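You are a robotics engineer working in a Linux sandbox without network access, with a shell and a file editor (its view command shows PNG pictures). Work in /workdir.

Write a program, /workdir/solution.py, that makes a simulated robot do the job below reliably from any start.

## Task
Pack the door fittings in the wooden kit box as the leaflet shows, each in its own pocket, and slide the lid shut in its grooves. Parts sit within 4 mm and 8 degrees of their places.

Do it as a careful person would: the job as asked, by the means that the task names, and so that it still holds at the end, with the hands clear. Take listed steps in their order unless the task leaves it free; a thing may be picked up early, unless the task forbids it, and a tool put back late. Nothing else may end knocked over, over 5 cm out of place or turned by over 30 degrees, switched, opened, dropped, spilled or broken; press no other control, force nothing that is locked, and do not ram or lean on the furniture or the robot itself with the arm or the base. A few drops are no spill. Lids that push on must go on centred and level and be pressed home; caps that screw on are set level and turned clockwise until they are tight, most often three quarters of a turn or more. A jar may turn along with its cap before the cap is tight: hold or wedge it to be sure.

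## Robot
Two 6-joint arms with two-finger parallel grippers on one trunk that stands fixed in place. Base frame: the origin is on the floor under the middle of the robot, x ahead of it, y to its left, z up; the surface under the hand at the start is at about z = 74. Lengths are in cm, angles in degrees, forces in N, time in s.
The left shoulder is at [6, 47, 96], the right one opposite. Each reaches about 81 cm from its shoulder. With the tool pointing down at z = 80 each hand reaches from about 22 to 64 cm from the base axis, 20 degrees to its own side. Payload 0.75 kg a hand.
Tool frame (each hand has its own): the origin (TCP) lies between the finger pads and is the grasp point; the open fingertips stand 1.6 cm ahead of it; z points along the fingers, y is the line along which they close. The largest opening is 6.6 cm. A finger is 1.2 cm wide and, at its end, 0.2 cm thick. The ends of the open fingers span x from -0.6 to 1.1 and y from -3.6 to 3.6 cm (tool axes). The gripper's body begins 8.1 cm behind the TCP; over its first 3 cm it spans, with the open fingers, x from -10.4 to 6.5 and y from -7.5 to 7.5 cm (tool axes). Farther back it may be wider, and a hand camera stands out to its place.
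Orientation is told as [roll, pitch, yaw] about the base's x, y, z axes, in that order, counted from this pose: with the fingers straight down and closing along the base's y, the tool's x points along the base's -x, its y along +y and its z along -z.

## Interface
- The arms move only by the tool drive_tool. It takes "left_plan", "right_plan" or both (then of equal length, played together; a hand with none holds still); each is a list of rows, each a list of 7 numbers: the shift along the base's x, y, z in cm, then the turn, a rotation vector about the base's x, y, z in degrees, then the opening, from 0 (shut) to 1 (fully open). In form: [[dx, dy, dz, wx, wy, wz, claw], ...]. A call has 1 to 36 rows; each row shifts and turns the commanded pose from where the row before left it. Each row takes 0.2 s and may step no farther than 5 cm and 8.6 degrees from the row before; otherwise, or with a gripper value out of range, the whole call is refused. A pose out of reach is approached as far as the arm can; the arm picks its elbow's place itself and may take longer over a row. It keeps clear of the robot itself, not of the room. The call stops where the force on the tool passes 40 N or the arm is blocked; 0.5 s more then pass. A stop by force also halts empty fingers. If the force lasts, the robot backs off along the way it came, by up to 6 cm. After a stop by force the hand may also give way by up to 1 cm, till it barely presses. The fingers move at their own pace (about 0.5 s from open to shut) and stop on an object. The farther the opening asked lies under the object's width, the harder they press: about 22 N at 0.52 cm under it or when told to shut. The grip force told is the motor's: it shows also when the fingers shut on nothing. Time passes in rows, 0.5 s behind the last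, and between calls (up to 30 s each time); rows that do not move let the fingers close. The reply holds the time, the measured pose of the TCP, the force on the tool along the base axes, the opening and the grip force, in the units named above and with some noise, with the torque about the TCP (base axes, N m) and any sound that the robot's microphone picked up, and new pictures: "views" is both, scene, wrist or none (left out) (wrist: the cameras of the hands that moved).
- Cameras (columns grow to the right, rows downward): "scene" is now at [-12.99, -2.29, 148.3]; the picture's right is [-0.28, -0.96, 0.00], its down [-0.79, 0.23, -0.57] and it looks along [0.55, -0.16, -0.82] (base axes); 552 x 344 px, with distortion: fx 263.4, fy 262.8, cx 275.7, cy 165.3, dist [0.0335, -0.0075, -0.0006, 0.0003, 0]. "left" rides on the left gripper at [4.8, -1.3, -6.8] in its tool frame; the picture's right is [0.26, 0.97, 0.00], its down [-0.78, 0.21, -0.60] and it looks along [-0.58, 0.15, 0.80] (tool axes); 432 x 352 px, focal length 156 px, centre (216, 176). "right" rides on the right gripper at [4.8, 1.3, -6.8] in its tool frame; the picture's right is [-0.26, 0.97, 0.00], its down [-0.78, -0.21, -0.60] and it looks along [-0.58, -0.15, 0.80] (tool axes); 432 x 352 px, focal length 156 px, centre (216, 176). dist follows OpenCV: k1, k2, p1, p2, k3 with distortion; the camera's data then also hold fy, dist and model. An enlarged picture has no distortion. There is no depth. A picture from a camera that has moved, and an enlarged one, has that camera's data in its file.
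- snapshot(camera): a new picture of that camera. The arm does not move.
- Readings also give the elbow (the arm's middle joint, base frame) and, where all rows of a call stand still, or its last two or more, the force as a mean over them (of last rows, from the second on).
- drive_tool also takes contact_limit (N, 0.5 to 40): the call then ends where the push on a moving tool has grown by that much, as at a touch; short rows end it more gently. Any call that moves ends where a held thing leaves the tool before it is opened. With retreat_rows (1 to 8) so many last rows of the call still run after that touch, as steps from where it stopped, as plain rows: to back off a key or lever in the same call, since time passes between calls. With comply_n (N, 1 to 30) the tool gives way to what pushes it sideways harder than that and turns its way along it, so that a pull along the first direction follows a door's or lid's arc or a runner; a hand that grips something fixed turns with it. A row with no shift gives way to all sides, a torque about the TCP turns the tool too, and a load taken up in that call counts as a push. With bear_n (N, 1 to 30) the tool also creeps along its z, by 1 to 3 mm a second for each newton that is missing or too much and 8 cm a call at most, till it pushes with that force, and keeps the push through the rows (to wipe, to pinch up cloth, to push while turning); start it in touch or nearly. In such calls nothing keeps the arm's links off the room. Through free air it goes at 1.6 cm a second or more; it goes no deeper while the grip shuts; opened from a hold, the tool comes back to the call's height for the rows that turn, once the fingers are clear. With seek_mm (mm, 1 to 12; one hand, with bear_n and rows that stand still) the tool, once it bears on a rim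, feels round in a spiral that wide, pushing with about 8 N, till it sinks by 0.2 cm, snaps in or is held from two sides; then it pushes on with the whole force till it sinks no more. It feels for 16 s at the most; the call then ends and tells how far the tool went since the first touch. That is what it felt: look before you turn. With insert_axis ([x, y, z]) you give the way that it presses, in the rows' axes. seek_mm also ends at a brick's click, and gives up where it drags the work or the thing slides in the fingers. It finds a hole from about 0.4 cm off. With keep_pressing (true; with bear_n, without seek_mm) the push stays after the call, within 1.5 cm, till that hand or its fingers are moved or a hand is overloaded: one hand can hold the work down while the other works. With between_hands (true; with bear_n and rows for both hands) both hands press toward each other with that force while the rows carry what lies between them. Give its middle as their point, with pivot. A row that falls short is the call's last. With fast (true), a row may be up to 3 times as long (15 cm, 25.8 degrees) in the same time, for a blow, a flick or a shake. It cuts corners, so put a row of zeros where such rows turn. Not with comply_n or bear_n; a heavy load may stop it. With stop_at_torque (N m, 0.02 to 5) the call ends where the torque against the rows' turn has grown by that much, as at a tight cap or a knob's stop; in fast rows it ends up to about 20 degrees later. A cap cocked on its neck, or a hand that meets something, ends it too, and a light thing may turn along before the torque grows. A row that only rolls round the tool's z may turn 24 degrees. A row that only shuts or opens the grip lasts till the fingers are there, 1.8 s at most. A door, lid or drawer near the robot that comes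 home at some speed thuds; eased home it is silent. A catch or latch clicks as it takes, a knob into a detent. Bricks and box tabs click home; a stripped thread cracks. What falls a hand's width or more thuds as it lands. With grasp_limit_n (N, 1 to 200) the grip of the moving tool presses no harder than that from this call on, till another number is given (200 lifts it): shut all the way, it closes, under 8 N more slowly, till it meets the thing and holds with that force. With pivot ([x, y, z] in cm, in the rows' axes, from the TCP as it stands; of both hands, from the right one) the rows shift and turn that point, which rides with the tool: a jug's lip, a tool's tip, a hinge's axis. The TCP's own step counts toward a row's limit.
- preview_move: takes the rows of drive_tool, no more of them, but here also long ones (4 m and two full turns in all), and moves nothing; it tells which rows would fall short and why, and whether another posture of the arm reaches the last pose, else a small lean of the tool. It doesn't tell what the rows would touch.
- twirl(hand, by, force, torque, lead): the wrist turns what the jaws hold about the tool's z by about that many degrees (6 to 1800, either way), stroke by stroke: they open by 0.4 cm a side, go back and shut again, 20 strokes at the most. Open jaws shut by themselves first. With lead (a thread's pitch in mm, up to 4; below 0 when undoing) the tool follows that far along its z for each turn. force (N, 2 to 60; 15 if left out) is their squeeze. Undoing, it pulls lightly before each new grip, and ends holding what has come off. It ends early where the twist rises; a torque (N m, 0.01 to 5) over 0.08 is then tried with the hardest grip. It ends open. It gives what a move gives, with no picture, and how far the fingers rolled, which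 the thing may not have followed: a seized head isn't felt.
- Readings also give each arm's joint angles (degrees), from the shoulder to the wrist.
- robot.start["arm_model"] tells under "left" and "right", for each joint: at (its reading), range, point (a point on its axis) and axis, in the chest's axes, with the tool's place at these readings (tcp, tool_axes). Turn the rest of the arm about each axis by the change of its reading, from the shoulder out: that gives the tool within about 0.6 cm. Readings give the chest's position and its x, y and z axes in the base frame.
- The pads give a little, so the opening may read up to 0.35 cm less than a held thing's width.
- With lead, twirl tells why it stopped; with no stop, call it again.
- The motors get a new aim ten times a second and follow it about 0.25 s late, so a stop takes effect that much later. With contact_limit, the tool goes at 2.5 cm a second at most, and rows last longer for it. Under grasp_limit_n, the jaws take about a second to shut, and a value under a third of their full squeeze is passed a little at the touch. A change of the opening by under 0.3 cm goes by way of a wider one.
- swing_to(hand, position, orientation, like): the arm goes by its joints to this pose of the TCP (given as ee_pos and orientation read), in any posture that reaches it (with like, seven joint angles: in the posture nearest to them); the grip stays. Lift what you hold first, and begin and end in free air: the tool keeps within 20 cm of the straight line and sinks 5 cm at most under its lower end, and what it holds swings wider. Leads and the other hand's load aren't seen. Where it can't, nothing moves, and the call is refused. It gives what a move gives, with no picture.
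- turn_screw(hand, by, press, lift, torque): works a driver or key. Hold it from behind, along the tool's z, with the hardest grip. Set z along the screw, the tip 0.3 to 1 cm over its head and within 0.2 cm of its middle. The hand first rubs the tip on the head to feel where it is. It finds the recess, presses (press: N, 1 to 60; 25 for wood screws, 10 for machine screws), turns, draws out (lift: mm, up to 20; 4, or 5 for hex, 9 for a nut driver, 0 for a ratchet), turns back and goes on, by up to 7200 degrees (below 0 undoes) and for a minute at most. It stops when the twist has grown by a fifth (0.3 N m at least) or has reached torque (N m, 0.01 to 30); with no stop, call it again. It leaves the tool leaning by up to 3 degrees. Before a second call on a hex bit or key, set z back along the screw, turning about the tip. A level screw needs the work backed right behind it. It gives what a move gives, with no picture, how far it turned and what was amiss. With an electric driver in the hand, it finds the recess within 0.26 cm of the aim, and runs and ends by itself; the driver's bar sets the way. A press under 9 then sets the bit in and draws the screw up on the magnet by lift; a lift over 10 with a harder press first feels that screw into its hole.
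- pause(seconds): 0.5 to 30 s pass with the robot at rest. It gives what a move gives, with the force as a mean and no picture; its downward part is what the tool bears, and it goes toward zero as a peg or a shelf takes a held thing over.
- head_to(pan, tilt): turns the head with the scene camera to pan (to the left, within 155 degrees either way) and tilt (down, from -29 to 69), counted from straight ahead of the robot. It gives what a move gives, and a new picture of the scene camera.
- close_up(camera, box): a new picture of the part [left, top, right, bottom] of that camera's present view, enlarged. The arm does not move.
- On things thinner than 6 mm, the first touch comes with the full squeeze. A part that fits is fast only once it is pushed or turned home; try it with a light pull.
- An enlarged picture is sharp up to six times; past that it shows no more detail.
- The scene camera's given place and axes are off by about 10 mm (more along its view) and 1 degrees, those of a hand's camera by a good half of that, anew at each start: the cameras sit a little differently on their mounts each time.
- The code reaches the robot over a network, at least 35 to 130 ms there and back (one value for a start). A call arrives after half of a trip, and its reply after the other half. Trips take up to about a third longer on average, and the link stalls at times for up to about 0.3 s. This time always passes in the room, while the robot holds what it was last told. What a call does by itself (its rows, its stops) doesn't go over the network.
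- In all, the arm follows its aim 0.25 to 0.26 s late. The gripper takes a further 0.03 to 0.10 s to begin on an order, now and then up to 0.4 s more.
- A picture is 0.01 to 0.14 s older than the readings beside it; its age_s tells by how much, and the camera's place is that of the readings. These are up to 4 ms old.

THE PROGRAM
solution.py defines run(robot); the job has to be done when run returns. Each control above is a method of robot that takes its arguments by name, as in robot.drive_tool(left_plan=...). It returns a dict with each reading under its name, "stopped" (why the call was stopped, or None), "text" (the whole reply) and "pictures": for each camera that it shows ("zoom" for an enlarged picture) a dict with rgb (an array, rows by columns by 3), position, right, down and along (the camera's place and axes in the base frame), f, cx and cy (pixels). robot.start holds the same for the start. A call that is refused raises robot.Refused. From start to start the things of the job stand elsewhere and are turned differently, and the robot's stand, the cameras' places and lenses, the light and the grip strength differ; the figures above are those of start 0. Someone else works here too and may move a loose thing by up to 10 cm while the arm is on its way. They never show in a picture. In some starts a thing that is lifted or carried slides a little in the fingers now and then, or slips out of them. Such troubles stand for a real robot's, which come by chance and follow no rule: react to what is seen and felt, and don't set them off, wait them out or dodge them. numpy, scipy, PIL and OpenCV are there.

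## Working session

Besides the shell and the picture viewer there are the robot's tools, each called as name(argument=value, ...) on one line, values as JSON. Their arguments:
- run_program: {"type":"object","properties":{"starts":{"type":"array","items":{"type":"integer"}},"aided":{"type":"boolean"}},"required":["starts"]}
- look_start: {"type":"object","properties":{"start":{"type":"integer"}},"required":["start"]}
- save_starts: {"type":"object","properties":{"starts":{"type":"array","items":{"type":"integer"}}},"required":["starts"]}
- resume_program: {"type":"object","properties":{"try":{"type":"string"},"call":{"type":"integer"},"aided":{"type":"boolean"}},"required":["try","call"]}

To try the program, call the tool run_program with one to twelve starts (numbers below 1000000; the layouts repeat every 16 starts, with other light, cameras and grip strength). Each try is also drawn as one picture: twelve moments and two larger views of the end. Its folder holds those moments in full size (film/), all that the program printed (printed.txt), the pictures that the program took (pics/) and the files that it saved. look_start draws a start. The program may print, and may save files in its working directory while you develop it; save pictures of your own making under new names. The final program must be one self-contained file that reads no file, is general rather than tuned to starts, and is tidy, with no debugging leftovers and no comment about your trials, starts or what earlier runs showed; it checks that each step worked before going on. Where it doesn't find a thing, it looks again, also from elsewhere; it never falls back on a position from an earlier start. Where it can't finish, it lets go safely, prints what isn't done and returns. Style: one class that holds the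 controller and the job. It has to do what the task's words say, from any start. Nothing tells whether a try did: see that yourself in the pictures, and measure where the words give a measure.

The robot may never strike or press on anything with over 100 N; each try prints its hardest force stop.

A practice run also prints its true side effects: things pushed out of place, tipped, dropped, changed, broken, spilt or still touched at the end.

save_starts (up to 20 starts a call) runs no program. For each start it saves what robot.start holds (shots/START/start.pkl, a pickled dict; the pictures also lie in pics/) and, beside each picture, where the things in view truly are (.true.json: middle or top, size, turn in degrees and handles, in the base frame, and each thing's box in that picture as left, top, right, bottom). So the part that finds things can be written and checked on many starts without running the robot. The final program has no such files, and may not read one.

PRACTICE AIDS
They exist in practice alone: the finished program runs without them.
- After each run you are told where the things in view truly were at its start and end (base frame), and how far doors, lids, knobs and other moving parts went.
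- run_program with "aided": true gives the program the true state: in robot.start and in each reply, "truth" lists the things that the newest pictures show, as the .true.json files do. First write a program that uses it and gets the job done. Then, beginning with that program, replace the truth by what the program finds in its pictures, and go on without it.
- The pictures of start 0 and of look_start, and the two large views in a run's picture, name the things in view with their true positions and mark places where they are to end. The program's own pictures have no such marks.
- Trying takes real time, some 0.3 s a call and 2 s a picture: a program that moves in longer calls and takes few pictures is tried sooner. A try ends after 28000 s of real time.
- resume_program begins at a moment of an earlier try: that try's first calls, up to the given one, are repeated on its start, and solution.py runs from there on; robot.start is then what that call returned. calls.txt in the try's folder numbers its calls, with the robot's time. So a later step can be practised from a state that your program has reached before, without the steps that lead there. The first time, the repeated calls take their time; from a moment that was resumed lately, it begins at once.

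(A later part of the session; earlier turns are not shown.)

```bash
cd /workdir; cat src/g_finding.py
```

```text
# ---------------------------------------------------------------- finding things from above

GREY, DARK, WHITE, WOOD, YELLOW, RED, BLUE = range(7)
MAIN_COLOURS = {BOX: WOOD, LID: WOOD, RACK: WOOD, WAX: YELLOW, DISC: WHITE,
                STOP: DARK, SPACER: DARK, SCREW: DARK, GUIDE: GREY}


def colour_of(red, green, blue):
    """Sorts shares of the table's red, green and blue into a few colours."""
    light, tint = (red + green + blue) / 3, np.log((red + 0.04) / (np.maximum(blue, 0) + 0.04))
    return np.select([(red > 1.7 * green + 0.03) & (tint > 0.5), tint > 0.8, tint > 0.27, light < 0.48,
                      tint < -0.2, light > 1.25], [RED, YELLOW, WOOD, DARK, BLUE, WHITE], GREY)


def blurred(values, weights, size):
    """The weighted mean of values round each cell."""
    step = max(1, int(size / 2))
    small = [cv2.GaussianBlur(cv2.resize(np.float32(part), None, fx=1 / step, fy=1 / step,
                                         interpolation=cv2.INTER_AREA), (0, 0), size / step)
             for part in (values * weights[..., None], weights)]
    mean = (small[0] + 1e-7 * values[weights > 0].mean(0)) / (small[1][..., None] + 1e-7)
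    return cv2.resize(np.float32(mean), weights.shape[::-1], interpolation=cv2.INTER_LINEAR)


def grown(mask, cells):
    cells = int(round(cells))
    disk = cv2.getStructuringElement(cv2.MORPH_ELLIPSE, (2 * abs(cells) + 1,) * 2)
    return (cv2.dilate if cells > 0 else cv2.erode)(mask.astype(np.uint8), disk) > 0


def patches(mask, least):
    """The connected parts of a mask that have at least a number of cells."""
    labels = ndimage.label(mask)[0]
    return mask & (np.bincount(labels.ravel()) >= least)[labels]


def hull_of(mask):
    hull = cv2.convexHull(np.argwhere(mask)[:, ::-1].astype(np.int32))
    return cv2.fillConvexPoly(np.zeros(mask.shape, np.uint8), hull, 1) > 0


class TopView(Chart):
    """A picture laid on the table's plane. Its values are colours, judged against the table nearby.

    Unknown cells tell nothing about further things: they lie off the table or show a known thing.
    """
    DOUBT = 0.35

    def __init__(self, view, low, high, cell, table=None):
        super().__init__(low, high, cell, 0)
        self.view, self.origin, self.scene = view, view.pose[:3, 3], []
        self.points = np.dstack([self.spots(), np.full(self.values.shape, TABLE_Z)])
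        pixels = view.project(self.points)
        self.shown = view.inside(pixels, 1)
        self.rgb = view.sample(pixels, cv2.GaussianBlur(view.rgb, (0, 0), 0.5)) + 1
        self.table = None if table is None else table.at(self.points) > 0
        self.find_table()
        self.cards = self.find_cards()
        self.covered = np.zeros_like(self.table)
        self.unknown = ~grown(self.table & self.shown, -0.2 / cell) | self.cards

    def find_table(self):
        """Spreads out from the commonest grey, following the light, to find the bare table."""
        x, y, _ = np.moveaxis(self.points, -1, 0)
        middle, given = (np.abs(x - 48) < 18) & (np.abs(y + 7) < 36) & self.shown, self.table is not None
        shade = np.median(self.rgb[middle & (np.ptp(self.rgb, axis=2) < 0.3 * self.rgb.mean(2))], axis=0)
        for _ in range(8):
            red, green, blue = np.moveaxis(self.rgb / shade, -1, 0)
            self.values, self.light = colour_of(red, green, blue), np.log((red + green + blue) / 3)
            plain = (np.abs(np.log(red / blue)) < 0.11) & (np.abs(self.light) < 0.17) & self.shown
            yellow = (self.values == YELLOW) & (self.light > -0.25)
            self.line = grown(yellow & grown(yellow.sum(0, keepdims=True) * self.cell > 9, 2), 0.5 / self.cell)
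            core = grown(plain | self.line, -1)
            labels = ndimage.label(core)[0]
            areas = np.r_[0, np.bincount(labels[middle], minlength=2)[1:]] * self.cell ** 2
            self.bare = grown(labels == areas.argmax(), 1)
            if not given:
                self.table = self.squared(self.bare | grown(np.isin(labels, np.flatnonzero(areas > 20)), 1))
            self.plain = grown(patches(core & self.table, 8 / self.cell ** 2), 1)
            shade = blurred(self.rgb, self.plain & ~self.line, 3.5 / self.cell)

    def squared(self, mask):
        """All behind the front edge of a mask and right of its left edge, the two being square to each other."""
        corners = self.low + self.cell * (cv2.convexHull(np.argwhere(mask).astype(np.int32))[:, 0] + 0.5)
        turns = np.array([rot((0, 0, yaw))[:2, :2] for yaw in np.arange(-10, 10.1, 0.2)])
        turn = turns[((corners - (30, -10)) @ turns)[..., 0].min(1).argmax()]
        spots, corners = self.spots() @ turn, corners @ turn
        return (spots[..., 0] >= corners[:, 0].min()) & (spots[..., 1] <= corners[:, 1].max())

    def find_cards(self):
        """Where leaflets show: they are large and white."""
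        white = grown((self.values == WHITE) & self.table, 0.3 / self.cell)
        labels, count = ndimage.label(patches(white, 55 / self.cell ** 2))
        return np.any([labels < 0] + [hull_of(labels == label + 1) for label in range(count)], axis=0)

    def likeness(self, shape, pose, margin):
        """The window of cells round a thing, where it would show in them, and in which colours."""
        corners = carry(pose, shape.corners) - self.origin
        shadow = self.origin + corners * (TABLE_Z - self.origin[2]) / np.minimum(corners[:, 2:], -1)
        rows, columns = self.cells(np.array([shadow.min(0) - margin, shadow.max(0) + margin]))
        window = np.s_[rows[0]:rows[1] + 1, columns[0]:columns[1] + 1]
        rays = unit(self.points[window] - self.origin)
        depth, look = cast([(shape, pose)], self.origin, rays.reshape(-1, 3))
        light, warmth = np.nan_to_num(look).T.reshape(2, *rays.shape[:2])
        colours = colour_of(light + warmth / 2, light, light - warmth / 2)
        return window, np.isfinite(depth).reshape(light.shape), colours

    def explain(self, shape, pose, open_topped=False, margin=1.0):
        """Takes note of a known thing. Others may still show on top of an open one."""
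        window, shown, colours = self.likeness(shape, pose, margin)
        explained = grown(shown, 0.35 / self.cell)
        self.covered[window] |= explained
        if open_topped:
            alike = [grown(shown & (colours == colour), 0.35 / self.cell) & (self.values[window] == colour)
                     for colour in np.unique(colours[shown])]
            explained &= np.any(alike + [~grown(shown, -0.2 / self.cell)], axis=0)
        self.unknown[window] |= explained
        self.scene.append((shape, pose))

    def evidence(self, kind):
        """For each colour that a thing may have, how far each cell speaks for it."""
        def signs(sure, akin):
            return np.float32(np.select([self.unknown, sure, akin], [self.DOUBT, 1.0, 0.1], -0.6))

        seen = self.values
        pale = np.isin(seen, (GREY, WHITE, BLUE))
        if kind.shape.shiny:
            odd = signs(pale & (np.abs(self.light) > 0.1) & ~self.line, pale | self.line)
            return {GREY: odd, WHITE: odd}
        warm, dark = np.isin(seen, (WOOD, YELLOW, RED)), seen == DARK
        size = (1.4 if kind is SCREW else 3.0) / self.cell
        broad = grown(grown(grown((self.light < -0.5) & ~warm & ~self.covered & self.table, 1), -size), size + 1)
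        return {GREY: signs(pale & ~self.bare, pale), WHITE: signs(seen == WHITE, pale & (self.light > 0.1)),
                DARK: signs(dark & ~broad, (self.light < np.where(seen == WOOD, -0.8, -0.4)) & ~broad),
                WOOD: signs(seen == WOOD, warm | dark),
                YELLOW: signs(seen == RED if kind is STOP else warm & ~self.bare, warm | dark)}

    def match(self, kind, pose, layers, reach):
        """Slides a thing's likeness about a pose. Returns how well it matches at best, and where."""
        window, shown, colours = self.likeness(kind.shape, pose, 0.8)
        if shown.sum() < 10:
            return -1.0, pose
        pad = int(reach / self.cell)
        cells = np.ix_(*(np.clip(np.arange(part.start - pad, part.stop + pad), 0, size - 1)
                         for part, size in zip(window, self.values.shape)))

        def slid(layer, mask):
            return cv2.matchTemplate(np.float32(layer), np.float32(mask), cv2.TM_CCORR)

        ring = grown(shown, 0.7 / self.cell) & ~grown(shown, 0.3 / self.cell)
        scores = -0.7 * slid(layers[MAIN_COLOURS[kind]][cells] == 1, ring / max(ring.sum(), 1))
        for colour in layers.keys() & set(colours[shown]):
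            scores += slid(layers[colour][cells], (shown & (colours == colour)) / shown.sum())
        best = np.unravel_index(scores.argmax(), scores.shape)
        return scores[best], shifted(pose, (*(self.cell * (np.array(best) - pad)), 0))

    def seeds(self, kind, layers):
        """The middles of the patches that have a small thing's main colour. A large one is sought all over."""
        if not kind.small:
            return [(x, y, TABLE_Z) for x, y in ((50, -25), (50, 20), (35, -72))[:3 if kind is LID else 2]]
        size = 0.4 * kind.radius / self.cell
        soft = cv2.GaussianBlur(np.float32(layers[MAIN_COLOURS[kind]] == 1), (0, 0), size)
        peaks = (soft == ndimage.maximum_filter(soft, int(3 * size))) & (soft > (0.09 if kind is SCREW else 0.25))
        labels, count = ndimage.label(peaks)
        seeds = [self.points[part][0, 0] for part in ndimage.find_objects(labels, count)]
        return [seed for seed in seeds if seed[1] > self.low[1] + 10]

    def likely_poses(self, kind, seed, layers, rest):
        """The few poses near a seed in which a thing matches better than when it is turned a little."""
        place = self.origin + (seed - self.origin) * (1 - rest[2, 3] / (self.origin[2] - TABLE_Z))
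        reach = 0.7 * kind.radius + 0.5 if kind.small else 25
        trials = [self.match(kind, flat(*place[:2], TABLE_Z, yaw) @ rest, layers, reach)
                  for yaw in kind.yaws(rest, 15)]
        scores = np.array([score for score, _ in trials])
        peaks = np.flatnonzero((scores == ndimage.maximum_filter(scores, 3, mode='wrap'))
                               & (scores > max(scores.max() - 0.2, 0.25)))
        return [max((self.match(kind, nudged(trials[peak][1], (0, 0, 0, 0, 0, turn)), layers, 0.2 * kind.radius)
                     for turn in (0, -7, -3.5, 3.5, 7)), key=lambda trial: trial[0])
                for peak in peaks[np.argsort(-scores[peaks])][:4]]

    def supported(self, kind, pose):
        """A pose found on the table, slid along the line of sight till it lies in view on the known things."""
        bases = [(shape, place) for shape, place in self.scene if kind.small and shape in (BOX.shape, RACK.shape)]
        ray = (self.origin - pose[:3, 3]) / (self.origin[2] - pose[2, 3])
        for rise in (0, 0.6, 2.0):
            points = carry(shifted(pose, rise * ray), np.vstack([k * kind.shape.corners[::3] for k in (0.3, 0.7)]))
            tops = np.max([0 * points[:, 0]] + [piece.tops(place, points[:, :2]) for shape, place in bases
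                                                for piece in shape.pieces], 0)
            hidden = cast(bases, self.origin, unit(points - self.origin))[0] < norm(points - self.origin)
            if np.percentile(tops, 75) < TABLE_Z + rise + 0.2 and hidden.mean() < 0.75:
                return shifted(pose, ray * (1.5 if kind is SCREW and rise == 2.0 else rise))
        return None

    def fitted(self, kind, pose):
        """The pose corrected by the edges in the picture, and the share of these that was found."""
        turn = 0.01 if len(kind.yaws(pose, 15)) == 1 else 5
        sizes = (0.25, 0.25, 0.01, 0.01, 0.01, turn) if kind.small else (0.6, 0.6, 0.01, 0.01, 0.01, 2)
        near = [(shape, place) for shape, place in self.scene if norm(place[:3, 3] - pose[:3, 3]) < 26]
        fit = Fit([self.view.around(carry(pose, kind.shape.corners))], kind.shape, pose,
                  spread_about(frame(pose[:3, 3]), pose, sizes), near)
        return fit.pose, fit.share

    def hides(self, thing):
        window, shown, _ = self.likeness(thing.kind.shape, thing.pose, 0.2)
        return shown.sum() < 10 or self.unknown[window][shown].mean() > (0.45 if thing.kind.small else 0.8)

    def confirms(self, thing):
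        """Whether a thing still lies where it was."""
        score, pose = self.match(thing.kind, thing.pose, self.evidence(thing.kind), 0.7)
        pose, share = self.fitted(thing.kind, pose)
        step = gap(pose, thing.pose)
        return score + 0.6 * share > 0.75 and share > 0.4 and norm(step[:2]) < 0.8 and abs(step[5]) < 8

    def candidates(self, kind, seed, layers, any_way_up):
        """The merits and poses of the ways in which a thing may lie near a seed."""
        poses = [(score - 0.05 * (rest is not kind.rests[0]), self.supported(kind, pose))
                 for rest in kind.rests[:None if any_way_up else 1]
                 for score, pose in self.likely_poses(kind, np.array(seed), layers, rest)]
        fits = [(score, *self.fitted(kind, pose)) for score, pose in poses if pose is not None]
        return [(score + share, pose) for score, pose, share in fits if share > 0.4]

    def find(self, wanted, doubt, any_way_up=False):
        """Things of the kinds in a list, the clearest first. doubt tells how unlikely a kind is at a place."""
        wanted, found, trials = list(wanted), [], {}
        while wanted:
            offers = []
            for kind in dict.fromkeys(wanted):
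                layers = self.evidence(kind)
                for seed in map(tuple, self.seeds(kind, layers)):
                    if (kind, seed) not in trials:
                        trials[kind, seed] = self.candidates(kind, seed, layers, any_way_up)
                    offers += [(merit - doubt(kind, pose[:3, 3]), kind, pose) for merit, pose in trials[kind, seed]]
            merit, kind, pose = max(offers, key=lambda offer: offer[0], default=(0, None, None))
            if merit < 1.2:
                break
            wanted.remove(kind)
            found.append(Thing(kind, pose))
            self.explain(kind.shape, pose, kind is RACK)
            trials = {(other, seed): trial for (other, seed), trial in trials.items()
                      if norm(seed - pose[:3, 3]) > 1.5 * (kind.radius + other.radius)}
        return found

    def heights(self):
        """A guess at the heights of what has not been explained: low things, and leaflets at the back."""
        odd = self.table & ~grown(self.covered, 0.6 / self.cell)
        low = grown(grown(odd & ((self.values != GREY) & ~self.line | ~self.shown), -1), 1)
        labels = ndimage.label(grown(grown(low & self.shown | self.cards, 2.5 / self.cell), -2.5 / self.cell))[0]
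        tall = np.any([self.cards] + [hull_of(labels == label) for label in set(labels[-1]) - {0}], axis=0)
        tall &= self.points[..., 0] > 62
        return np.select([tall & odd | tall & (self.points[..., 0] > 76), low], [25, 4], 0) + TABLE_Z
```

```bash
cd /workdir; cat tools/fitv.py; python3 tools/fitv.py 2 1.3 030_start17:308_408 030_start17:308_408! 030_start23:118_332 030_start23:118_332!; cat src/c_things.py | sed -n 1,227p | grep -n -i -A12 "screw" | head -120
```

```text
# usage: fitv.py cols scale run:tag ...   draws fits
exec(open('/workdir/tools/dev.py').read())
KINDS=[BOX,LID,RACK,SCREW,GUIDE,DISC,STOP,WAX,SPACER]
def shp(n): return KINDS[n].shape if isinstance(n,int) else HAND_BULK if n==-1 else FOREARM_BULK if n==-2 else PLATFORM if n==-3 else fingers_shape(n)
def loadfit(spec):
    r,t=spec.split(':'); f=sorted(glob.glob(f'/workdir/runs/{r}/dbg/{t}*.pkl'))[0]
    views,n,guess,spread,others,pose=pickle.load(open(f,'rb'))
    return [View(p,T) for p,T in views],shp(n),guess,spread,[(shp(a),b) for a,b in others],pose
if __name__=='__main__':
    ims=[]
    for spec in sys.argv[3:]:
        raw=spec.endswith('!'); spec=spec.rstrip('!')
        V,sh,guess,spread,others,pose=loadfit(spec)
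        ims.append(draw(V[-1],[] if raw else [(sh,pose,others)],float(sys.argv[2]),gain=float(os.environ.get('G',1.8))))
    mont(ims,int(sys.argv[1]))
7:SCREW_SPOTS = [-11.8 + 2.8 * i for i in range(4)]
8-RACK_SPOTS = [-5.14 + 3.43 * i for i in range(4)]
9-PINCH = np.array([0.35, 0.0, 1.35])
10-SLACK = 0.6
11-
12-
13-def box_shape():
14-    """The box about the middle of its base: x along it, y towards its back wall."""
15-    pockets = [(circle(x, y, 1.36), FLOOR) for x, y in SPACER_SPOTS]
16-    pockets += [(circle(x, y, 1.76), 1.26) for x, y in DISC_SPOTS]
17-    pockets += [(circle(10.0, 5.3, 1.61), FLOOR), (rectangle(10.04, 12.56, -7.46, -2.94), FLOOR),
18-                (rectangle(-13.6, -1.63, -4.58, -1.83), 0.88)]
19-    stop = np.array([[-1.86, -1.26], [1.86, -1.26], [1.86, -0.78], [2.88, -0.78],
--
22:    for x in SCREW_SPOTS:
23-        pockets += [(rectangle(x - 0.515, x + 0.515, -1.83, 0.38), 1.54),
24-                    (rectangle(x - 0.515, x + 0.515, -6.74, -4.58), 1.54),
25-                    (rectangle(x - 0.88, x + 0.88, -7.54, -6.74), 1.1)]
26-    walls = [block(-14, 14, 8.5, 9.4, 0, BOX_TOP), block(-14, 14, -9.4, -8.5, 0, LEDGE)]
27-    for side in (1, -1):
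28-        walls += [block(14 * side, 15 * side, -9.4, 9.4, 0, LEDGE),
29-                  block(14.55 * side, 15 * side, -9.4, 9.4, LEDGE, BOX_TOP),
30-                  block(14 * side, 14.55 * side, -6.6, 9.4, LEDGE, BOX_TOP)]
31-    return Shape([Solid(wall, 'wood') for wall in walls] + [Foam(14, 8.5, FOAM_TOP, FLOOR, pockets)], 0.3)
32-
33-
34-def lid_shape():
--
41:    """The screw rest: two bars with a slot for each screw, its head towards -y."""
42-    blocks = [(-7.3, 7.3, -4.85, 4.8, 0, 0.6), (-7.3, 7.3, -4.85, -4.05, 0.6, 2), (-7.3, 7.3, -4.05, -3.25, 0.6, 1.1),
43-              (-7.3, 7.3, -3.25, -1.2, 0.6, 1.54), (-7.3, 7.3, 1.8, 3.87, 0.6, 1.54), (-7.3, 7.3, 3.87, 4.8, 0.6, 2)]
44-    for half, y0, y1, floor in ((0.88, -4.05, -3.25, 1.1), (0.515, -3.25, -1.2, 1.54), (0.515, 1.8, 3.87, 1.54)):
45-        ribs = np.r_[-7.3, np.add.outer(RACK_SPOTS, (-half, half)).ravel(), 7.3].reshape(-1, 2)
46-        blocks += [(x0, x1, y0, y1, floor, 2) for x0, x1 in ribs]
47-    return Shape([Solid(block(*sizes), 'wood') for sizes in blocks], 0.25)
48-
49-
50:def screw_shape():
51-    pieces = [turned([(-3.8, 0.82), (-3.22, 0.82)], 6), turned([(-3.22, 0.445), (-0.5, 0.445)], 12, 15),
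52-              turned([(-0.5, 0.4), (3.08, 0.4), (3.8, 0.03)], 12, 15)]
53-    return Shape([Solid(piece[:, [0, 2, 1]], 'black') for piece in pieces], 0.15)
54-
55-
56-def guide_shape():
57-    pieces = [Solid(block(-1.2, 1.2, -2.2, 2.2, -1.7, -1.3), 'metal'),
58-              Solid(block(-0.24, 0.24, -2.19, 2.19, -1.3, 1.7), 'metal')]
59-    holes = [Solid(prism(circle(0.78 * side, 1.2 * side, 0.225, 16), -1.7, -1.295), 'hole') for side in (1, -1)]
60-    return Shape(pieces + holes, 0.15, shiny=True)
61-
62-
--
193:RACK = Kind('screw rest', rack_shape())
194:SCREW = Kind('coach screw', screw_shape(), axis=1, rests=((-2.2, 0, 0),), pinches=[
195-    (rot((0, roll, 0)) @ (0, y, -0.25), rot((0, roll, 0)) @ X, 0.85, 0.8 * abs(y - 0.4))
196-    for y in (-2.1, -1.2, -0.3, 0.4, 1.3, 2.2) for roll in (-35, -28, -20, -10, 0, 10, 20, 28, 35)])
197-GUIDE = Kind('floor guide', guide_shape(), turns=HALF_TURN, rests=((0, 0, 0), (0, 107, 0)),
198-             pinches=[((0, 0, 0.5), X, 0.5, 0), ((0, 0, 1.0), X, 0.5, 0.5), ((0, 0, 0.6), Y, 4.4, 2.0)])
199-DISC = Kind('anti-jump disc', disc_shape(), [((0, 0, 0.3), X, 3.4, 0)], ON_SIDE, FLIP, axis=2)
200-STOP = Kind('track stop', stop_shape(), rests=((0, 0, 0), (90, 0, 0), (-90, 0, 0), (0, -90, 0), (180, 0, 0)),
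201-            pinches=[((-0.5, 0, 0.2), Y, 2.4, 0), ((-0.5, 0.75, 0.8), X, 3.6, 2.0), ((-0.5, -0.75, 0.8), X, 3.6, 2.0)])
202-WAX = Kind('wax pot', wax_shape(), [((0, 0, -0.2), X, 3.1, 0), ((0, 0, 1.55), X, 2.14, 1.0)],
203-           ON_SIDE + ((180, 0, 0),), axis=2)
204-SPACER = Kind('wall spacer', spacer_shape(), [((0, 0, 0.2), X, 2.6, 0), ((0, 0, 0.9), X, 2.6, 0.5)],
205-              ON_SIDE, FLIP, axis=2)
206-
--
208:SEATS = ([(SCREW, flat(x, -3.64, 2.0, 0)) for x in SCREW_SPOTS]
209-         + [(GUIDE, flat(11.3, -5.2, 2.35, 0))] + [(DISC, flat(x, y, 2.13, 0)) for x, y in DISC_SPOTS]
210-         + [(STOP, flat(2.7, 0.2, 2.45, 0)), (STOP, flat(9.9, 0.2, 2.45, 180))]
211-         + [(WAX, flat(10.0, 5.3, 2.95, 0))] + [(SPACER, flat(x, y, 2.55, 0)) for x, y in SPACER_SPOTS])
212:LARGE, SMALL = (LID, BOX, RACK), (WAX, DISC, STOP, SPACER, SCREW, GUIDE)
213-
214-
215-class Thing:
216-    """A thing on the table. What is packed has a seat, its pose in the box. Snags are mishaps in the hand."""
217-
218-    def __init__(self, kind, pose):
219-        self.kind, self.pose, self.seat, self.snags = kind, pose, None, 0
220-
221-    @property
222-    def place(self):
223-        return self.pose[:3, 3]
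224-
```

View /tmp/a.png

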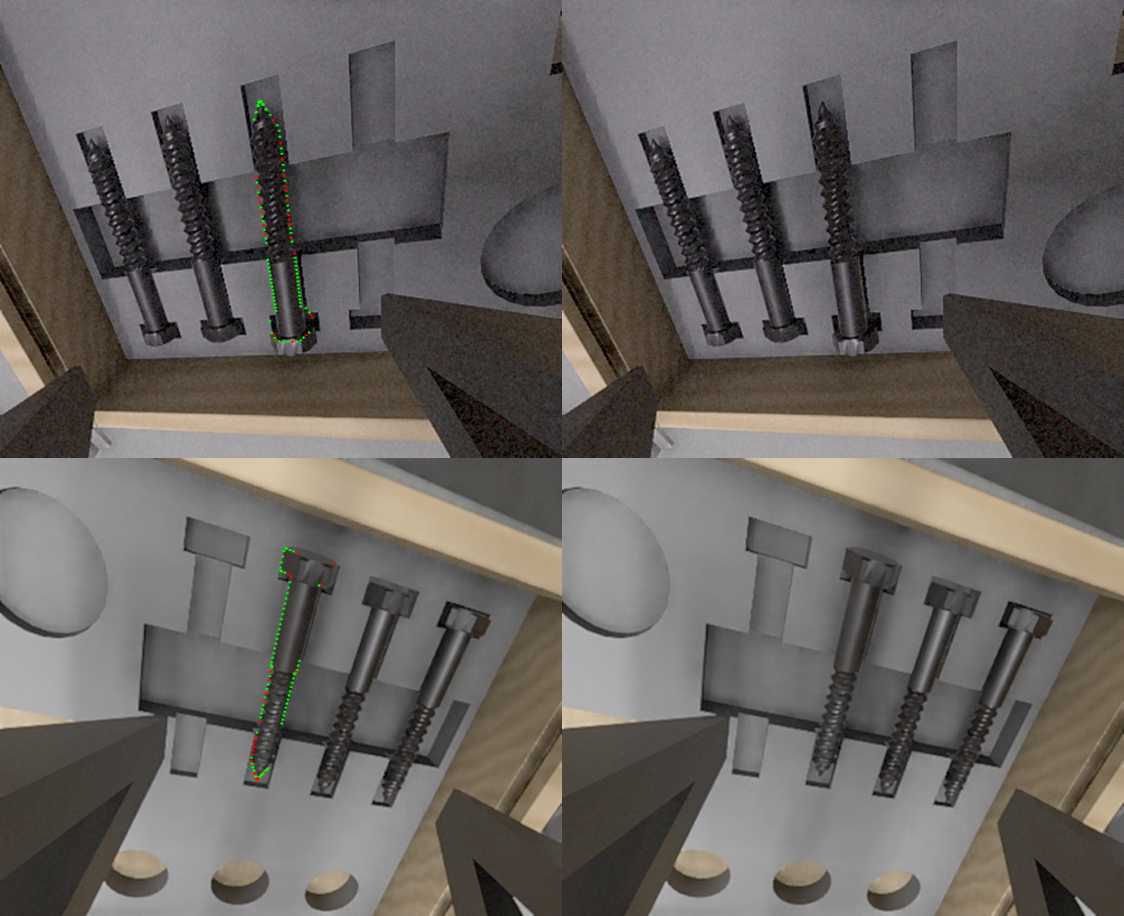

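```bash
cd /workdir; cat exp/dev.py exp/e7.py; cat src/d_vision.py
```

```text
import sys, pickle, time, json, os, io, traceback
np.set_printoptions(suppress=True,precision=2,linewidth=190)
CFG=json.load(open('/workdir/dev.json'))
OUT=open('out.txt','w'); os.makedirs('dbg',exist_ok=True)
class Rec:
    def __init__(s,robot): s.r=robot; s.start=robot.start; s.Refused=robot.Refused; s.log=[]; s.n=0; s.last=robot.start; s.truth=robot.start.get('truth')
    def __getattr__(s,n):
        f=getattr(s.r,n)
        def g(**kw):
            r=f(**kw); s.n+=1; s.log.append((s.n,n,kw,{k:v for k,v in r.items() if k!='pictures'}))
            if 'left_ee_pos' in r: s.last=r
            if r.get('truth'): s.truth=r['truth']
            if r['stopped']: say('  STOP',r['stopped'])
            return r
        return g
R=None
def say(*a): print(f"[{R.n} {R.last['t']:.0f}]",*a,file=OUT); OUT.flush()
KINDS=[BOX,LID,RACK,SCREW,GUIDE,DISC,STOP,WAX,SPACER]
class PK(pickle.Pickler):
    def persistent_id(s,o):
        if isinstance(o,Kind): return ('k',KINDS.index(o))
        if isinstance(o,type) and globals().get(o.__name__) is o and o.__module__==__name__: return ('c',o.__name__)
class UP_(pickle.Unpickler):
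    def persistent_load(s,p): return KINDS[p[1]] if p[0]=='k' else globals()[p[1]]
def small(v): return dict({k:x for k,x in v.picture.items() if k!='rgb'},rgb=np.clip(v.rgb+.5,0,255).astype(np.uint8)),v.pose
_Fit=Fit; FITS=[0]
class Fit(_Fit):
    def __init__(s,views,shape,guess,spread,others=(),**kw):
        t0=time.process_time(); super().__init__(views,shape,guess,spread,others,**kw); FITS[0]+=1
        name=lambda sh:next((KINDS.index(k) for k in KINDS if k.shape is sh),None)
        n=name(shape); s.tag=f"{R.n:03d}_{FITS[0]:03d}_{'fingers' if n is None else KINDS[n].name.split()[-1]}"
        if CFG.get('fits',1) and tuple(views[0].size)==views[0].picture['rgb'].shape[1::-1] and views[0].size[0]<600 and sys._getframe(1).f_code.co_name!='fitted':
            op=lambda sh:-1 if sh is HAND_BULK else -2 if sh is FOREARM_BULK else -3 if sh is PLATFORM else 2*sh.pieces[0].corners[:,1].min()
            pickle.dump(([small(v) for v in views],n if n is not None else float(op(shape)),guess,s.spread,[(name(sh) if name(sh) is not None else float(op(sh)),p) for sh,p in others],s.pose),open(f'dbg/{s.tag}.pkl','wb'))
            say('    fit',s.tag,f'{s.share:.2f}',s.found,gap(s.pose,guess))
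def kind_of(t): return ([x for x in KINDS if x.name in t['name']]+[None])[0]
def slim(w):
    w=copy.copy(w); w.view=w.rgb=None; w.scene=[]; w.points=np.float32(w.points); w.values=np.uint8(w.values); w.light=None; return w
def checkpoint(k,*extra):
    PK(open(f'dbg/ck{R.n}.pkl','wb')).dump(({a:(slim(b) if a=='whole' else b) for a,b in k.__dict__.items() if a not in('robot','picture','setbacks','calibrate','make_room')},extra)); say('CK',R.n,*[e for e in extra if isinstance(e,(str,int))])
def traced(name,show=None):
    f=getattr(KitPacker,name)
    def g(self,*a,**kw):
        r=f(self,*a,**kw)
        if show: say('  '+name,show(self,r,*a))
        return r
    setattr(KitPacker,name,g)
tilt=lambda T:int(angle_between(T[:3,2],-UP))
traced('grip',lambda s,r,arm,th,seen,m:f"{th.kind.name} at {th.place} {arm.side} cost {m.cost:.1f} tilt {tilt(arm.pose)} final {m.final} op {m.opening:.1f}->{arm.opening} held-plan {gap(arm.held,inv(m.grip))}")
traced('settle',lambda s,r,arm,goal,*a:f"miss(tool) {gap(goal,arm.pose)[:3]@goal[:3,:3]} {gap(goal,arm.pose)[3:]}")
_ov=KitPacker.overview
def _overview(self,*a):
    v=_ov(self,*a); p,pose=small(v); cv2.imwrite(f'dbg/over{R.n}.png',p.pop('rgb')[:,:,::-1]); pickle.dump((p,pose),open(f'dbg/over{R.n}.pkl','wb')); return v
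KitPacker.overview=_overview
def true_of(k,thing):
    T=[t for t in (R.truth or []) if kind_of(t) is thing.kind]
    return min(T,key=lambda t:norm(np.array(t['centre'])-thing.place)) if T else None
def report(k):
    o=[]
    for th in k.things:
        t=true_of(k,th)
        if t and th.seat is None:
            e=norm((th.place-t['centre'])[:2]); o.append(f"{th.kind.name.split()[-1]}:{e:.1f}"+(str(th.place) if e>1.5 else ''))
    say('stock',' '.join(o),'lacking',[(x.name,k.lacking(x)) for x in KINDS if k.lacking(x)])
def told_true(s,r,arm,th,seat,*a):
    t=true_of(s,th); bx=true_of(s,s.box); o=f"{th.kind.name} seated {th.seat is not None}"
    if t and bx: o+=f" TRUE {carry(inv(flat(*bx['centre'][:2],74,bx['yaw'])),t['centre'])-seat[:3,3]} yaw {wrap(t['yaw']-bx['yaw']):.0f} tilt {t['tilt']}"
    return o
traced('inspect',told_true)
traced('lid_spot',lambda s,r,*a:f"{r[:2,3]} {yaw_of(r):.0f} inland {s.inland().at(r[:3,3]):.1f} room {s.elbow_room([s.lid]).at(carry(r,LID.shape.corners)).min():.1f}")
def told_lid(s,r,*a):
    t=true_of(s,s.lid); bx=true_of(s,s.box); L=s.lid_in_box(); o=f"nose {carry(L,(0,8.9,0))-(0,-9.4,LEDGE)} rot {rotvec(L)} box {s.box.place[:2]} {yaw_of(s.box.pose):.1f}"
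    if t and bx: o+=f" TRUE {carry(inv(flat(*bx['centre'][:2],74,bx['yaw'])),t['centre'])+(0,18.3,-1.2-LEDGE)} {t['yaw']-bx['yaw']} {t['tilt']}"
    return o
traced('watch_lid',told_lid)
traced('set_down',lambda s,r,arm,goal:f"{goal[:3,3]} {yaw_of(goal):.0f}")
traced('search',lambda s,r,kind,*a:f"{kind.name} lacking {s.lacking(kind)}")
_T=Trouble
class Trouble(_T):
    def __init__(s,m):
        super().__init__(m); say('TROUBLE',m,'in',[f.name for f in traceback.extract_stack()[-5:-1]])
def blank(R):
    if not CFG.get('ck'): return KitPacker(R)
    k=KitPacker.__new__(KitPacker); k.robot=R; k.picture=None; k.setbacks=(Trouble,R.Refused,ValueError,IndexError,cv2.error); return k
def resume(k):
    d,extra=UP_(open(CFG['ck'],'rb')).load(); k.refuted=[]; k.border=-np.inf; k.__dict__.update(d); [setattr(t,'snags',getattr(t,'snags',0)) for t in k.things]; [setattr(t,'seat',min((x for _,x in SEATS),key=lambda x:norm(x[:3,3]-t.seat[:3,3]))) for t in k.things if t.seat is not None and t.kind.small]; R.n=int(CFG['ck'].split('ck')[-1][:-4]); return extra
def run(robot):
    global R
    R=Rec(robot); t0=time.time()
    try: main(R)
    except BaseException: say(traceback.format_exc()[-900:]); print('EXC',traceback.format_exc()[-150:])
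    finally: pickle.dump(R.log,open('dbg/log.pkl','wb')); say('END real',round(time.time()-t0),'cpu',round(time.process_time()),'MB',__import__('resource').getrusage(0).ru_maxrss//1024)
def told_packing(s,r):
    bx=true_of(s,s.box); o=[]
    if not bx: return ''
    for kind,seat in SEATS:
        B=flat(*bx['centre'][:2],74,yaw_of(s.box.pose)); T=[t for t in R.truth if kind_of(t) is kind]
        if not T: o.append(kind.name+' unseen'); continue
        t=min(T,key=lambda t:norm(carry(inv(B),t['centre'])-seat[:3,3])); e=carry(inv(B),t['centre'])-seat[:3,3]
        if norm(e)>.3 or t['tilt']>5: o.append(f"{kind.name} {e} tilt {t['tilt']}")
    return f"empty {len(s.empty_seats())} TRUE-OFF {o}"
traced('check_packing',told_packing)
_sink=KitPacker.sink
def sink(s,arm,tool,rim,lowest):
    h=gap(arm.pose,tool); n=R.n; r=_sink(s,arm,tool,rim,lowest); t=true_of(s,arm.load); bx=true_of(s,s.box)
    say('  sink',arm.load.kind.name.split()[-1],r,R.n-n,'hover',h[:2],'end',gap(arm.pose,tool),f'rim {rim:.2f} lift {lowest}',[round(l[3][arm.side+'_ee_pos'][2]-R.last[arm.side+'_ee_pos'][2],2) for l in R.log[n-R.n:-1]] if R.n>n+1 else [],'Fz',arm.force[2],'tilt',t and t['tilt']); return r
KitPacker.sink=sink
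_sits=KitPacker.sits
def sits(kind,pose,seat,*a):
    r=_sits(kind,pose,seat,*a); j=1 if kind is SCREW else 2; say('  sits',r,pose[:3,3]-seat[:3,3],int(wrap(angle_between(pose[:3,j],seat[:3,j]),180))); return r
KitPacker.sits=staticmethod(sits)

traced('plan_drag',lambda s,r,arm,th:f"{r[0][:3,3]} tilt {tilt(r[0])} way {r[1]}")
traced('drag',lambda s,r,arm,th:f"{th.kind.name} {th.place}")
traced('free_up',lambda s,r,th:f"{th.kind.name} {th.place}")
traced('recover',lambda s,r:report(s) or '')
_pack=KitPacker.pack
def pack(s,kind,seat):
    if not s.missed and not any(a.load for a in s.arms): checkpoint(s,'pack')
    return _pack(s,kind,seat)
KitPacker.pack=pack
_cl=KitPacker.close_lid
def close_lid(s):
    if not s.missed and not any(a.load for a in s.arms): checkpoint(s,'lid')
    return _cl(s)
KitPacker.close_lid=close_lid
_mr=KitPacker.make_room
def make_room(s):
    if s.stand is None and not s.missed and not any(a.load for a in s.arms): report(s); checkpoint(s,'room')
    return _mr(s)
KitPacker.make_room=make_room
class Loud(list):
    def append(s,x):
        if not isinstance(sys.exc_info()[1],_T): say('Error',traceback.format_exc()[-700:])
        super().append(x)
def main(R):
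    k=blank(R)
    if CFG.get('ck'):
        k.stand=k.stuck=None
        stage=resume(k)[0]; k.upset=False; k.mishaps=[]
        k.calibrate=lambda:None
        if stage!='room': 
            k.stand=k.box.pose if k.stand is None else k.stand
            first=[1]; mr=k.make_room
            k.make_room=lambda:first.pop() if first else mr()
    k.mishaps=Loud()
    if k.work(): say('DONE')
    else: k.give_up(); say('GAVE UP')


# ---------------------------------------------------------------- pictures

def told_pose(picture):
    left, _, right = np.linalg.svd(np.array([picture[k] for k in ('right', 'down', 'along')], float).T)
    return frame(picture['position'], left @ right)


class View:
    """A picture and its camera, whose pose has the picture's right, down and along as axes."""

    def __init__(self, picture, pose=None):
        self.picture, self.pose = picture, told_pose(picture) if pose is None else pose
        self.focal = np.array([picture['f'], picture.get('fy', picture['f'])], float)
        self.centre = np.array([picture['cx'], picture['cy']], float)
        self.dist = picture.get('dist')
        self.rgb = np.asarray(picture['rgb'], np.float32)
        self.size = np.array(self.rgb.shape[1::-1])
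        red, _, blue = self.rgb.transpose(2, 0, 1)
        light = self.rgb.mean(2)
        grey = (light > np.percentile(light, 40)) & (np.abs(red - blue) < 0.3 * light)
        balance = np.median(red[grey] / blue[grey]) if grey.sum() > 500 else 1.08
        self.channels = np.dstack([light, red - balance * blue]).astype(np.float32)

    def around(self, points, margin=25):
        """The part of the view that shows some points."""
        pixels, part = self.project(points), copy.copy(self)
        low = np.clip(pixels.min(0) - margin, 0, self.size - 8).astype(int)
        high = np.clip(pixels.max(0) + margin, low + 8, self.size).astype(int)
        part.rgb, part.channels = (image[low[1]:high[1], low[0]:high[0]] for image in (self.rgb, self.channels))
        part.centre, part.size = self.centre - low, high - low
        return part

    def project(self, points):
        local = carry(inv(self.pose), points)
        xy = local[..., :2] / np.maximum(local[..., 2:], 0.05)
        if self.dist is not None:
            square = np.minimum((xy ** 2).sum(-1, keepdims=True), 4)
            xy = xy * (1 + self.dist[0] * square + self.dist[1] * square ** 2)
        return xy * self.focal + self.centre

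    def rays(self, pixels):
        xy = seen = (np.asarray(pixels, float) - self.centre) / self.focal
        for _ in range(0 if self.dist is None else 4):
            square = (xy ** 2).sum(-1, keepdims=True)
            xy = seen / (1 + self.dist[0] * square + self.dist[1] * square ** 2)
        return unit(np.concatenate([xy, np.ones_like(xy[..., :1])], -1) @ self.pose[:3, :3].T)

    def on_plane(self, pixels, z):
        rays = self.rays(pixels)
        return self.pose[:3, 3] + rays * ((z - self.pose[2, 3]) / np.minimum(rays[..., 2:], -0.01))

    def inside(self, pixels, margin=0.0):
        return ((pixels > margin) & (pixels < self.size - margin)).all(-1)

    def sample(self, pixels, image=None):
        image = self.channels if image is None else image
        places = (np.asarray(pixels) - 0.5).astype(np.float32)
        return cv2.remap(image, places[..., 0], places[..., 1], cv2.INTER_LINEAR, borderMode=cv2.BORDER_REPLICATE)

    def redrawn(self, focal, size):
        """The picture as a centred lens without distortion would show it. What it does not cover is zero."""
        lenses = [np.array([[fx, 0, cx - 0.5], [0, fy, cy - 0.5], [0, 0, 1]])
                  for fx, fy, cx, cy in ((*self.focal, *self.centre), (focal, focal, *size / 2))]
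        dist = np.zeros(5) if self.dist is None else np.array(self.dist, float)
        maps = cv2.initUndistortRectifyMap(lenses[0], dist, None, lenses[1], size.tolist(), cv2.CV_32FC1)
        return cv2.remap(self.rgb + 0.01, *maps, cv2.INTER_LINEAR)

    def slopes(self, blur):
        """Changes of both channels to the right and downward, against the brightness nearby."""
        soft = cv2.GaussianBlur(self.channels, (0, 0), blur)
        size = 2 * int(1.5 * blur + 1) + 1
        scale = (cv2.dilate(soft[..., 0], np.ones((size, size))) + 6)[..., None] / (2.5 * blur + 1)
        return np.dstack([np.gradient(soft, axis=1) / scale, np.gradient(soft, axis=0) / scale])


class Outline:
    """The edge points of a shape that should show in a view, and the contrast across each."""

    def __init__(self, view, shape, pose, others, most=900):
        self.view, self.shiny = view, shape.shiny
        origin = view.pose[:3, 3]
        points, ways = carry(pose, shape.points), shape.ways @ pose[:3, :3].T
        pixels = view.project(points)
        along = view.project(points + 0.01 * ways) - pixels
        ahead = (points - origin) @ view.pose[:3, 2]
        keep = np.flatnonzero(view.inside(pixels, 3) & (ahead > 1.5)
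                              & (norm(along) * ahead > 0.003 * view.focal[0]))
        pixels, across = pixels[keep], unit(along[keep]) @ np.array([[0, 1], [-1, 0]])
        probe = np.maximum(1.4, 0.06 * view.focal[0] / ahead[keep, None]) * across
        rays = view.rays(np.vstack([pixels + k * probe for k in (-1, 1, 0, -0.35, 0.35)]))
        depth, look = cast([(shape, pose)] + list(others), origin, rays)
        before, after, _, just_before, just_after = look.reshape(5, -1, 2)
        scale = np.maximum(before[:, :1], after[:, :1]) + 0.08
        contrast, sharp = (after - before) / scale, (just_after - just_before) / scale
        shown = depth.reshape(5, -1)[2] > norm(points[keep] - origin) - 0.12
        with np.errstate(invalid='ignore'):
            plain = (norm(contrast) > 0.24) & (norm(after - before) > 0.2)
            good = np.flatnonzero(shown & plain & (norm(sharp - contrast) < 0.5 * norm(contrast)))
        if len(good) > most:
            good = good[np.linspace(0, len(good) - 1, most).astype(int)]
        self.index = keep[good]
        self.points, self.across, self.contrast = shape.points[self.index], across[good], contrast[good]

    def motion(self, pose):
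        """The pixels of the points, and how they move with each of the six parts of a nudge."""
        pixels = self.view.project(carry(pose, self.points))
        moved = [self.view.project(carry(nudged(pose, 0.01 * step), self.points)) for step in np.eye(6)]
        return pixels, (np.stack(moved, -1) - pixels[..., None]) / 0.01

    def agreement(self, change):
        """How well changes of the two channels, one row for each point, match the contrast expected."""
        if self.shiny:
            return np.abs(change[..., 0]) / 0.25
        way = unit(self.contrast)[:, None]
        along = (change * way).sum(-1)
        aside = np.abs(change[..., 0] * way[..., 1] - change[..., 1] * way[..., 0])
        return (along - 0.4 * aside) / np.minimum(norm(self.contrast), 0.6)[:, None]

    def scores(self, pose, steps, slopes):
        """How well each of many nudges of the pose lays the points on edges of the picture."""
        pixels, motion = self.motion(pose)
        seen = self.view.sample(pixels[:, None] + (motion @ steps.T).transpose(0, 2, 1), slopes)
        change = seen[..., :2] * self.across[:, None, :1] + seen[..., 2:] * self.across[:, None, 1:]
        return np.clip(self.agreement(change), -0.2, 0.7).sum(0)

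    def search(self, pixels, reach):
        """For each point, the way across to the best edge within reach pixels, and its strength."""
        offsets = np.arange(-2 * np.ceil(reach) - 3, 2 * np.ceil(reach) + 4) / 2
        line = pixels[:, None] + offsets[:, None] * self.across[:, None]
        side = 0.8 * self.across[:, None, ::-1] * [1, -1]
        profile = (self.view.sample(line) + self.view.sample(line + side) + self.view.sample(line - side)) / 3
        change = (profile[:, 4:] - profile[:, :-4]) / (profile[..., 0].max(1) + 6)[:, None, None]
        match = self.agreement(change)
        if self.shiny:
            match -= 1.5 * np.median(match)
        before, middle, after = match[:, :-2], match[:, 1:-1], match[:, 2:]
        offsets = offsets[3:-3]
        merit = np.sqrt(np.clip(middle, 0, 1)) * np.exp(-0.6 * (offsets / reach) ** 2)
        merit[(middle < before) | (middle < after)] = 0
        each, best = np.arange(len(pixels)), merit.argmax(1)
        before, middle, after = before[each, best], middle[each, best], after[each, best]
        fine = np.clip(0.25 * (after - before) / np.maximum(2 * middle - before - after, 1e-6), -0.25, 0.25)
        return offsets[best] + fine, np.where(merit[each, best] > 0, np.clip(middle, 0, 1), 0)


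class Fit:
    """The pose of a shape that best lays its edges on those in the views.

    spread holds the standard deviations of the guess, as a nudge, or a matrix whose columns are
    independent nudges. Afterwards share is the part of the expected edge points that were found,
    and information the inverse covariance that the pictures alone give.
    """

    def __init__(self, views, shape, guess, spread, others=(), start=None, sweep=True):
        self.views, self.shape, self.others, self.guess = views, shape, others, guess
        self.spread = np.diag(spread) if np.ndim(spread) == 1 else spread
        self.pose = guess if start is None else start
        self.share, self.found, self.information = 0.0, 0, np.zeros((6, 6))
        if sweep:
            self.sweep()
        self.refine()

    def outlines(self, most):
        outlines = [Outline(view, self.shape, self.pose, self.others, most) for view in self.views]
        return [outline for outline in outlines if len(outline.points) > 3]

    def sweep(self):
        """Draws poses about the guess, in rounds that narrow, and keeps the best."""
        random = np.random.default_rng(0)
        centres, width = np.zeros((1, 6)), 1.2
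        outlines = self.outlines(220)
        if not outlines:
            return
        motions = [outline.motion(self.pose)[1] @ self.spread for outline in outlines]
        travel = [np.sqrt((motion ** 2).sum((1, 2)).mean()) for motion in motions]
        stiffness = sum(np.einsum('nij,nik->jk', m, m) / len(m) / t ** 2 for m, t in zip(motions, travel))
        strengths, ways = np.linalg.eigh(stiffness / len(motions))
        for _ in range(7):
            sizes = np.minimum(width / np.sqrt(np.maximum(strengths / strengths[-1], 1e-6)), 1.1)
            draws = centres[np.arange(1200) % len(centres)] + (random.normal(size=(1200, 6)) * sizes) @ ways.T
            draws[:len(centres)] = centres
            blurs = [np.clip(0.25 * width * t, 1.0, 6.0) for t in travel]
            merit = sum(o.scores(self.pose, draws @ self.spread.T, o.view.slopes(blur))
                        for o, blur in zip(outlines, blurs))
            merit -= 0.002 * sum(len(o.points) for o in outlines) * (draws ** 2).sum(1)
            centres = draws[np.argsort(-merit)[:10]]
            if width * max(travel) < 2.5:
                break
            width *= 0.45
        self.pose = nudged(self.pose, self.spread @ centres[0])

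    def refine(self):
        prior = np.linalg.inv(self.spread @ self.spread.T + 1e-10 * np.eye(6))
        for round_, reach in enumerate((6, 4, 4, 3, 3, 2, 2)):
            if round_ % 3 == 0:
                outlines = self.outlines(900)
            if not outlines:
                self.share, self.found = 0.0, 0
                return
            rows, offsets, strengths = [], [], []
            for outline in outlines:
                pixels, motion = outline.motion(self.pose)
                offset, strength = outline.search(pixels, reach)
                rows.append(np.einsum('ni,nij->nj', outline.across, motion))
                offsets.append(offset)
                strengths.append(strength)
            rows, offsets, strengths = np.vstack(rows), np.concatenate(offsets), np.concatenate(strengths)
            trust = np.clip((strengths - 0.12) / 0.3, 0, 1)
            step = np.zeros(6)
            for _ in range(4):
                miss = offsets - rows @ step
                weights = trust / (1 + (miss / (0.3 * reach)) ** 2) ** 2
                self.information = (rows.T * weights) @ rows
                step = np.linalg.solve(self.information + prior,
                                       (rows.T * weights) @ offsets + prior @ gap(self.guess, self.pose))
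            self.pose = nudged(self.pose, step)
        found = (np.abs(miss) < 1.2) & (strengths > 0.2)
        self.found, self.share = int(found.sum()), found.mean()

    def redness(self, piece):
        """Above zero if the views are red where a piece of the shape should show, and below zero if they are not."""
        points, total = carry(self.pose, 0.6 * piece.corners + 0.4 * piece.middle), 0.0
        for view in self.views:
            origin, pixels = view.pose[:3, 3], view.project(points)
            _, look = cast([(self.shape, self.pose)] + list(self.others), origin, unit(points - origin))
            red, green, blue = view.sample(pixels[None], view.rgb)[0].T
            shown = view.inside(pixels) & (look[:, 1] > look[:, 0])
            total += np.mean(shown * ((red + blue - 2 * green) / (red + green + blue + 10) - 0.1))
        return total
```

```bash
cd /workdir; grep -n -B14 -A10 "308_408" runs/030_start17/out.txt | cut -c1-220; ls runs/030_start17/dbg | wc -l; du -sh runs; df -h /workdir | tail -1
```

```text
245-[293 712]     fit 293_397_box 0.90 255 [ 0.07  0.05  0.13 -0.06  0.07  0.14]
246-[294 712]     fit 294_398_screw 0.61 93 [-0.02 -0.    0.    0.01 -0.27 -0.31]
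247-[294 712]     fit 294_399_screw 0.65 101 [ 0.02  0.03  0.06  0.3  -5.16  1.78]
248-[297 718]   sink screw False 3 hover [-0.05 -0.06] end [ 0.45  0.23  0.31  0.08 -0.39 -0.1 ] rim 0.71 lift 0.0 [0.29, 0.02] Fz 6.0 tilt 21
249-[298 721]     fit 298_400_box 0.92 272 [ 0.03  0.03  0.1  -0.13  0.06  0.06]
250-[299 721]     fit 299_401_screw 0.67 102 [-0.   -0.01 -0.02 -0.03  0.72 -0.37]
251-[299 721]     fit 299_402_screw 0.67 104 [ 0.03  0.09  0.18  0.26 -4.31  2.28]
252-[302 727]   sink screw True 3 hover [0.01 0.04] end [ 0.2   0.12  0.28  0.11 -1.11 -0.4 ] rim 0.71 lift 0.0 [0.13, -0.02] Fz 7.4 tilt 21
253-[303 728]     fit 303_403_box 0.93 255 [ 0.01 -0.01  0.09 -0.16 -0.05 -0.05]
254-[304 728]     fit 304_404_screw 0.68 95 [-0.04 -0.01 -0.03 -0.    0.49 -0.26]
255-[304 728]     fit 304_405_screw 0.79 110 [-0.12  0.05  0.12  0.01  3.01 -1.49]
256-[304 728]   sits True [ 0.17 -0.11  0.39] 2
257-[307 732]     fit 307_406_box 0.97 535 [-0.01 -0.03  0.11 -0.16  0.02 -0.02]
258-[308 732]     fit 308_407_screw 0.54 64 [-0.01 -0.1   0.03  0.   -0.12 -0.57]
259:[308 732]     fit 308_408_screw 0.75 83 [ 0.15 -0.06  0.17 -0.22  7.07 -2.46]
260-[308 732]   sits True [-0.06 -0.15  0.17] 7
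261-[308 732]   inspect coach screw seated True TRUE [-0.11 -0.23  0.3 ] yaw 1 tilt 7
262-[308 732] CK 308 pack
263-[311 749]     fit 311_409_rest 1.00 55 [ 0.03 -0.09  0.01  0.   -0.   -0.16]
264-[312 749]     fit 312_410_screw 0.82 147 [-0.11 -0.15  0.16  0.05  0.11  0.26]
265-[312 749]     fit 312_411_screw 0.50 91 [ 0.38 -0.28  0.01  0.04 -0.    0.79]
266-[313 752]   settle miss(tool) [-0.04  0.07  0.16] [ 0.37 -0.09  0.38]
267-[314 753]   grip coach screw at [62.46 20.06 74.59] left cost 12.6 tilt 17 final False op 2.5->0.82 held-plan [0.03 0.   0.12 0.   0.14 0.  ]
268-[316 757]     fit 316_412_screw 0.76 65 [ 0.07  0.03  0.06 -0.17  0.18  0.55]
269-[316 757]     fit 316_413_screw 0.80 66 [ 0.07  0.01  0.16  0.36 -0.88  0.62]
455
19G	runs
/dev/vda        252G   20G   62G  25% /
```

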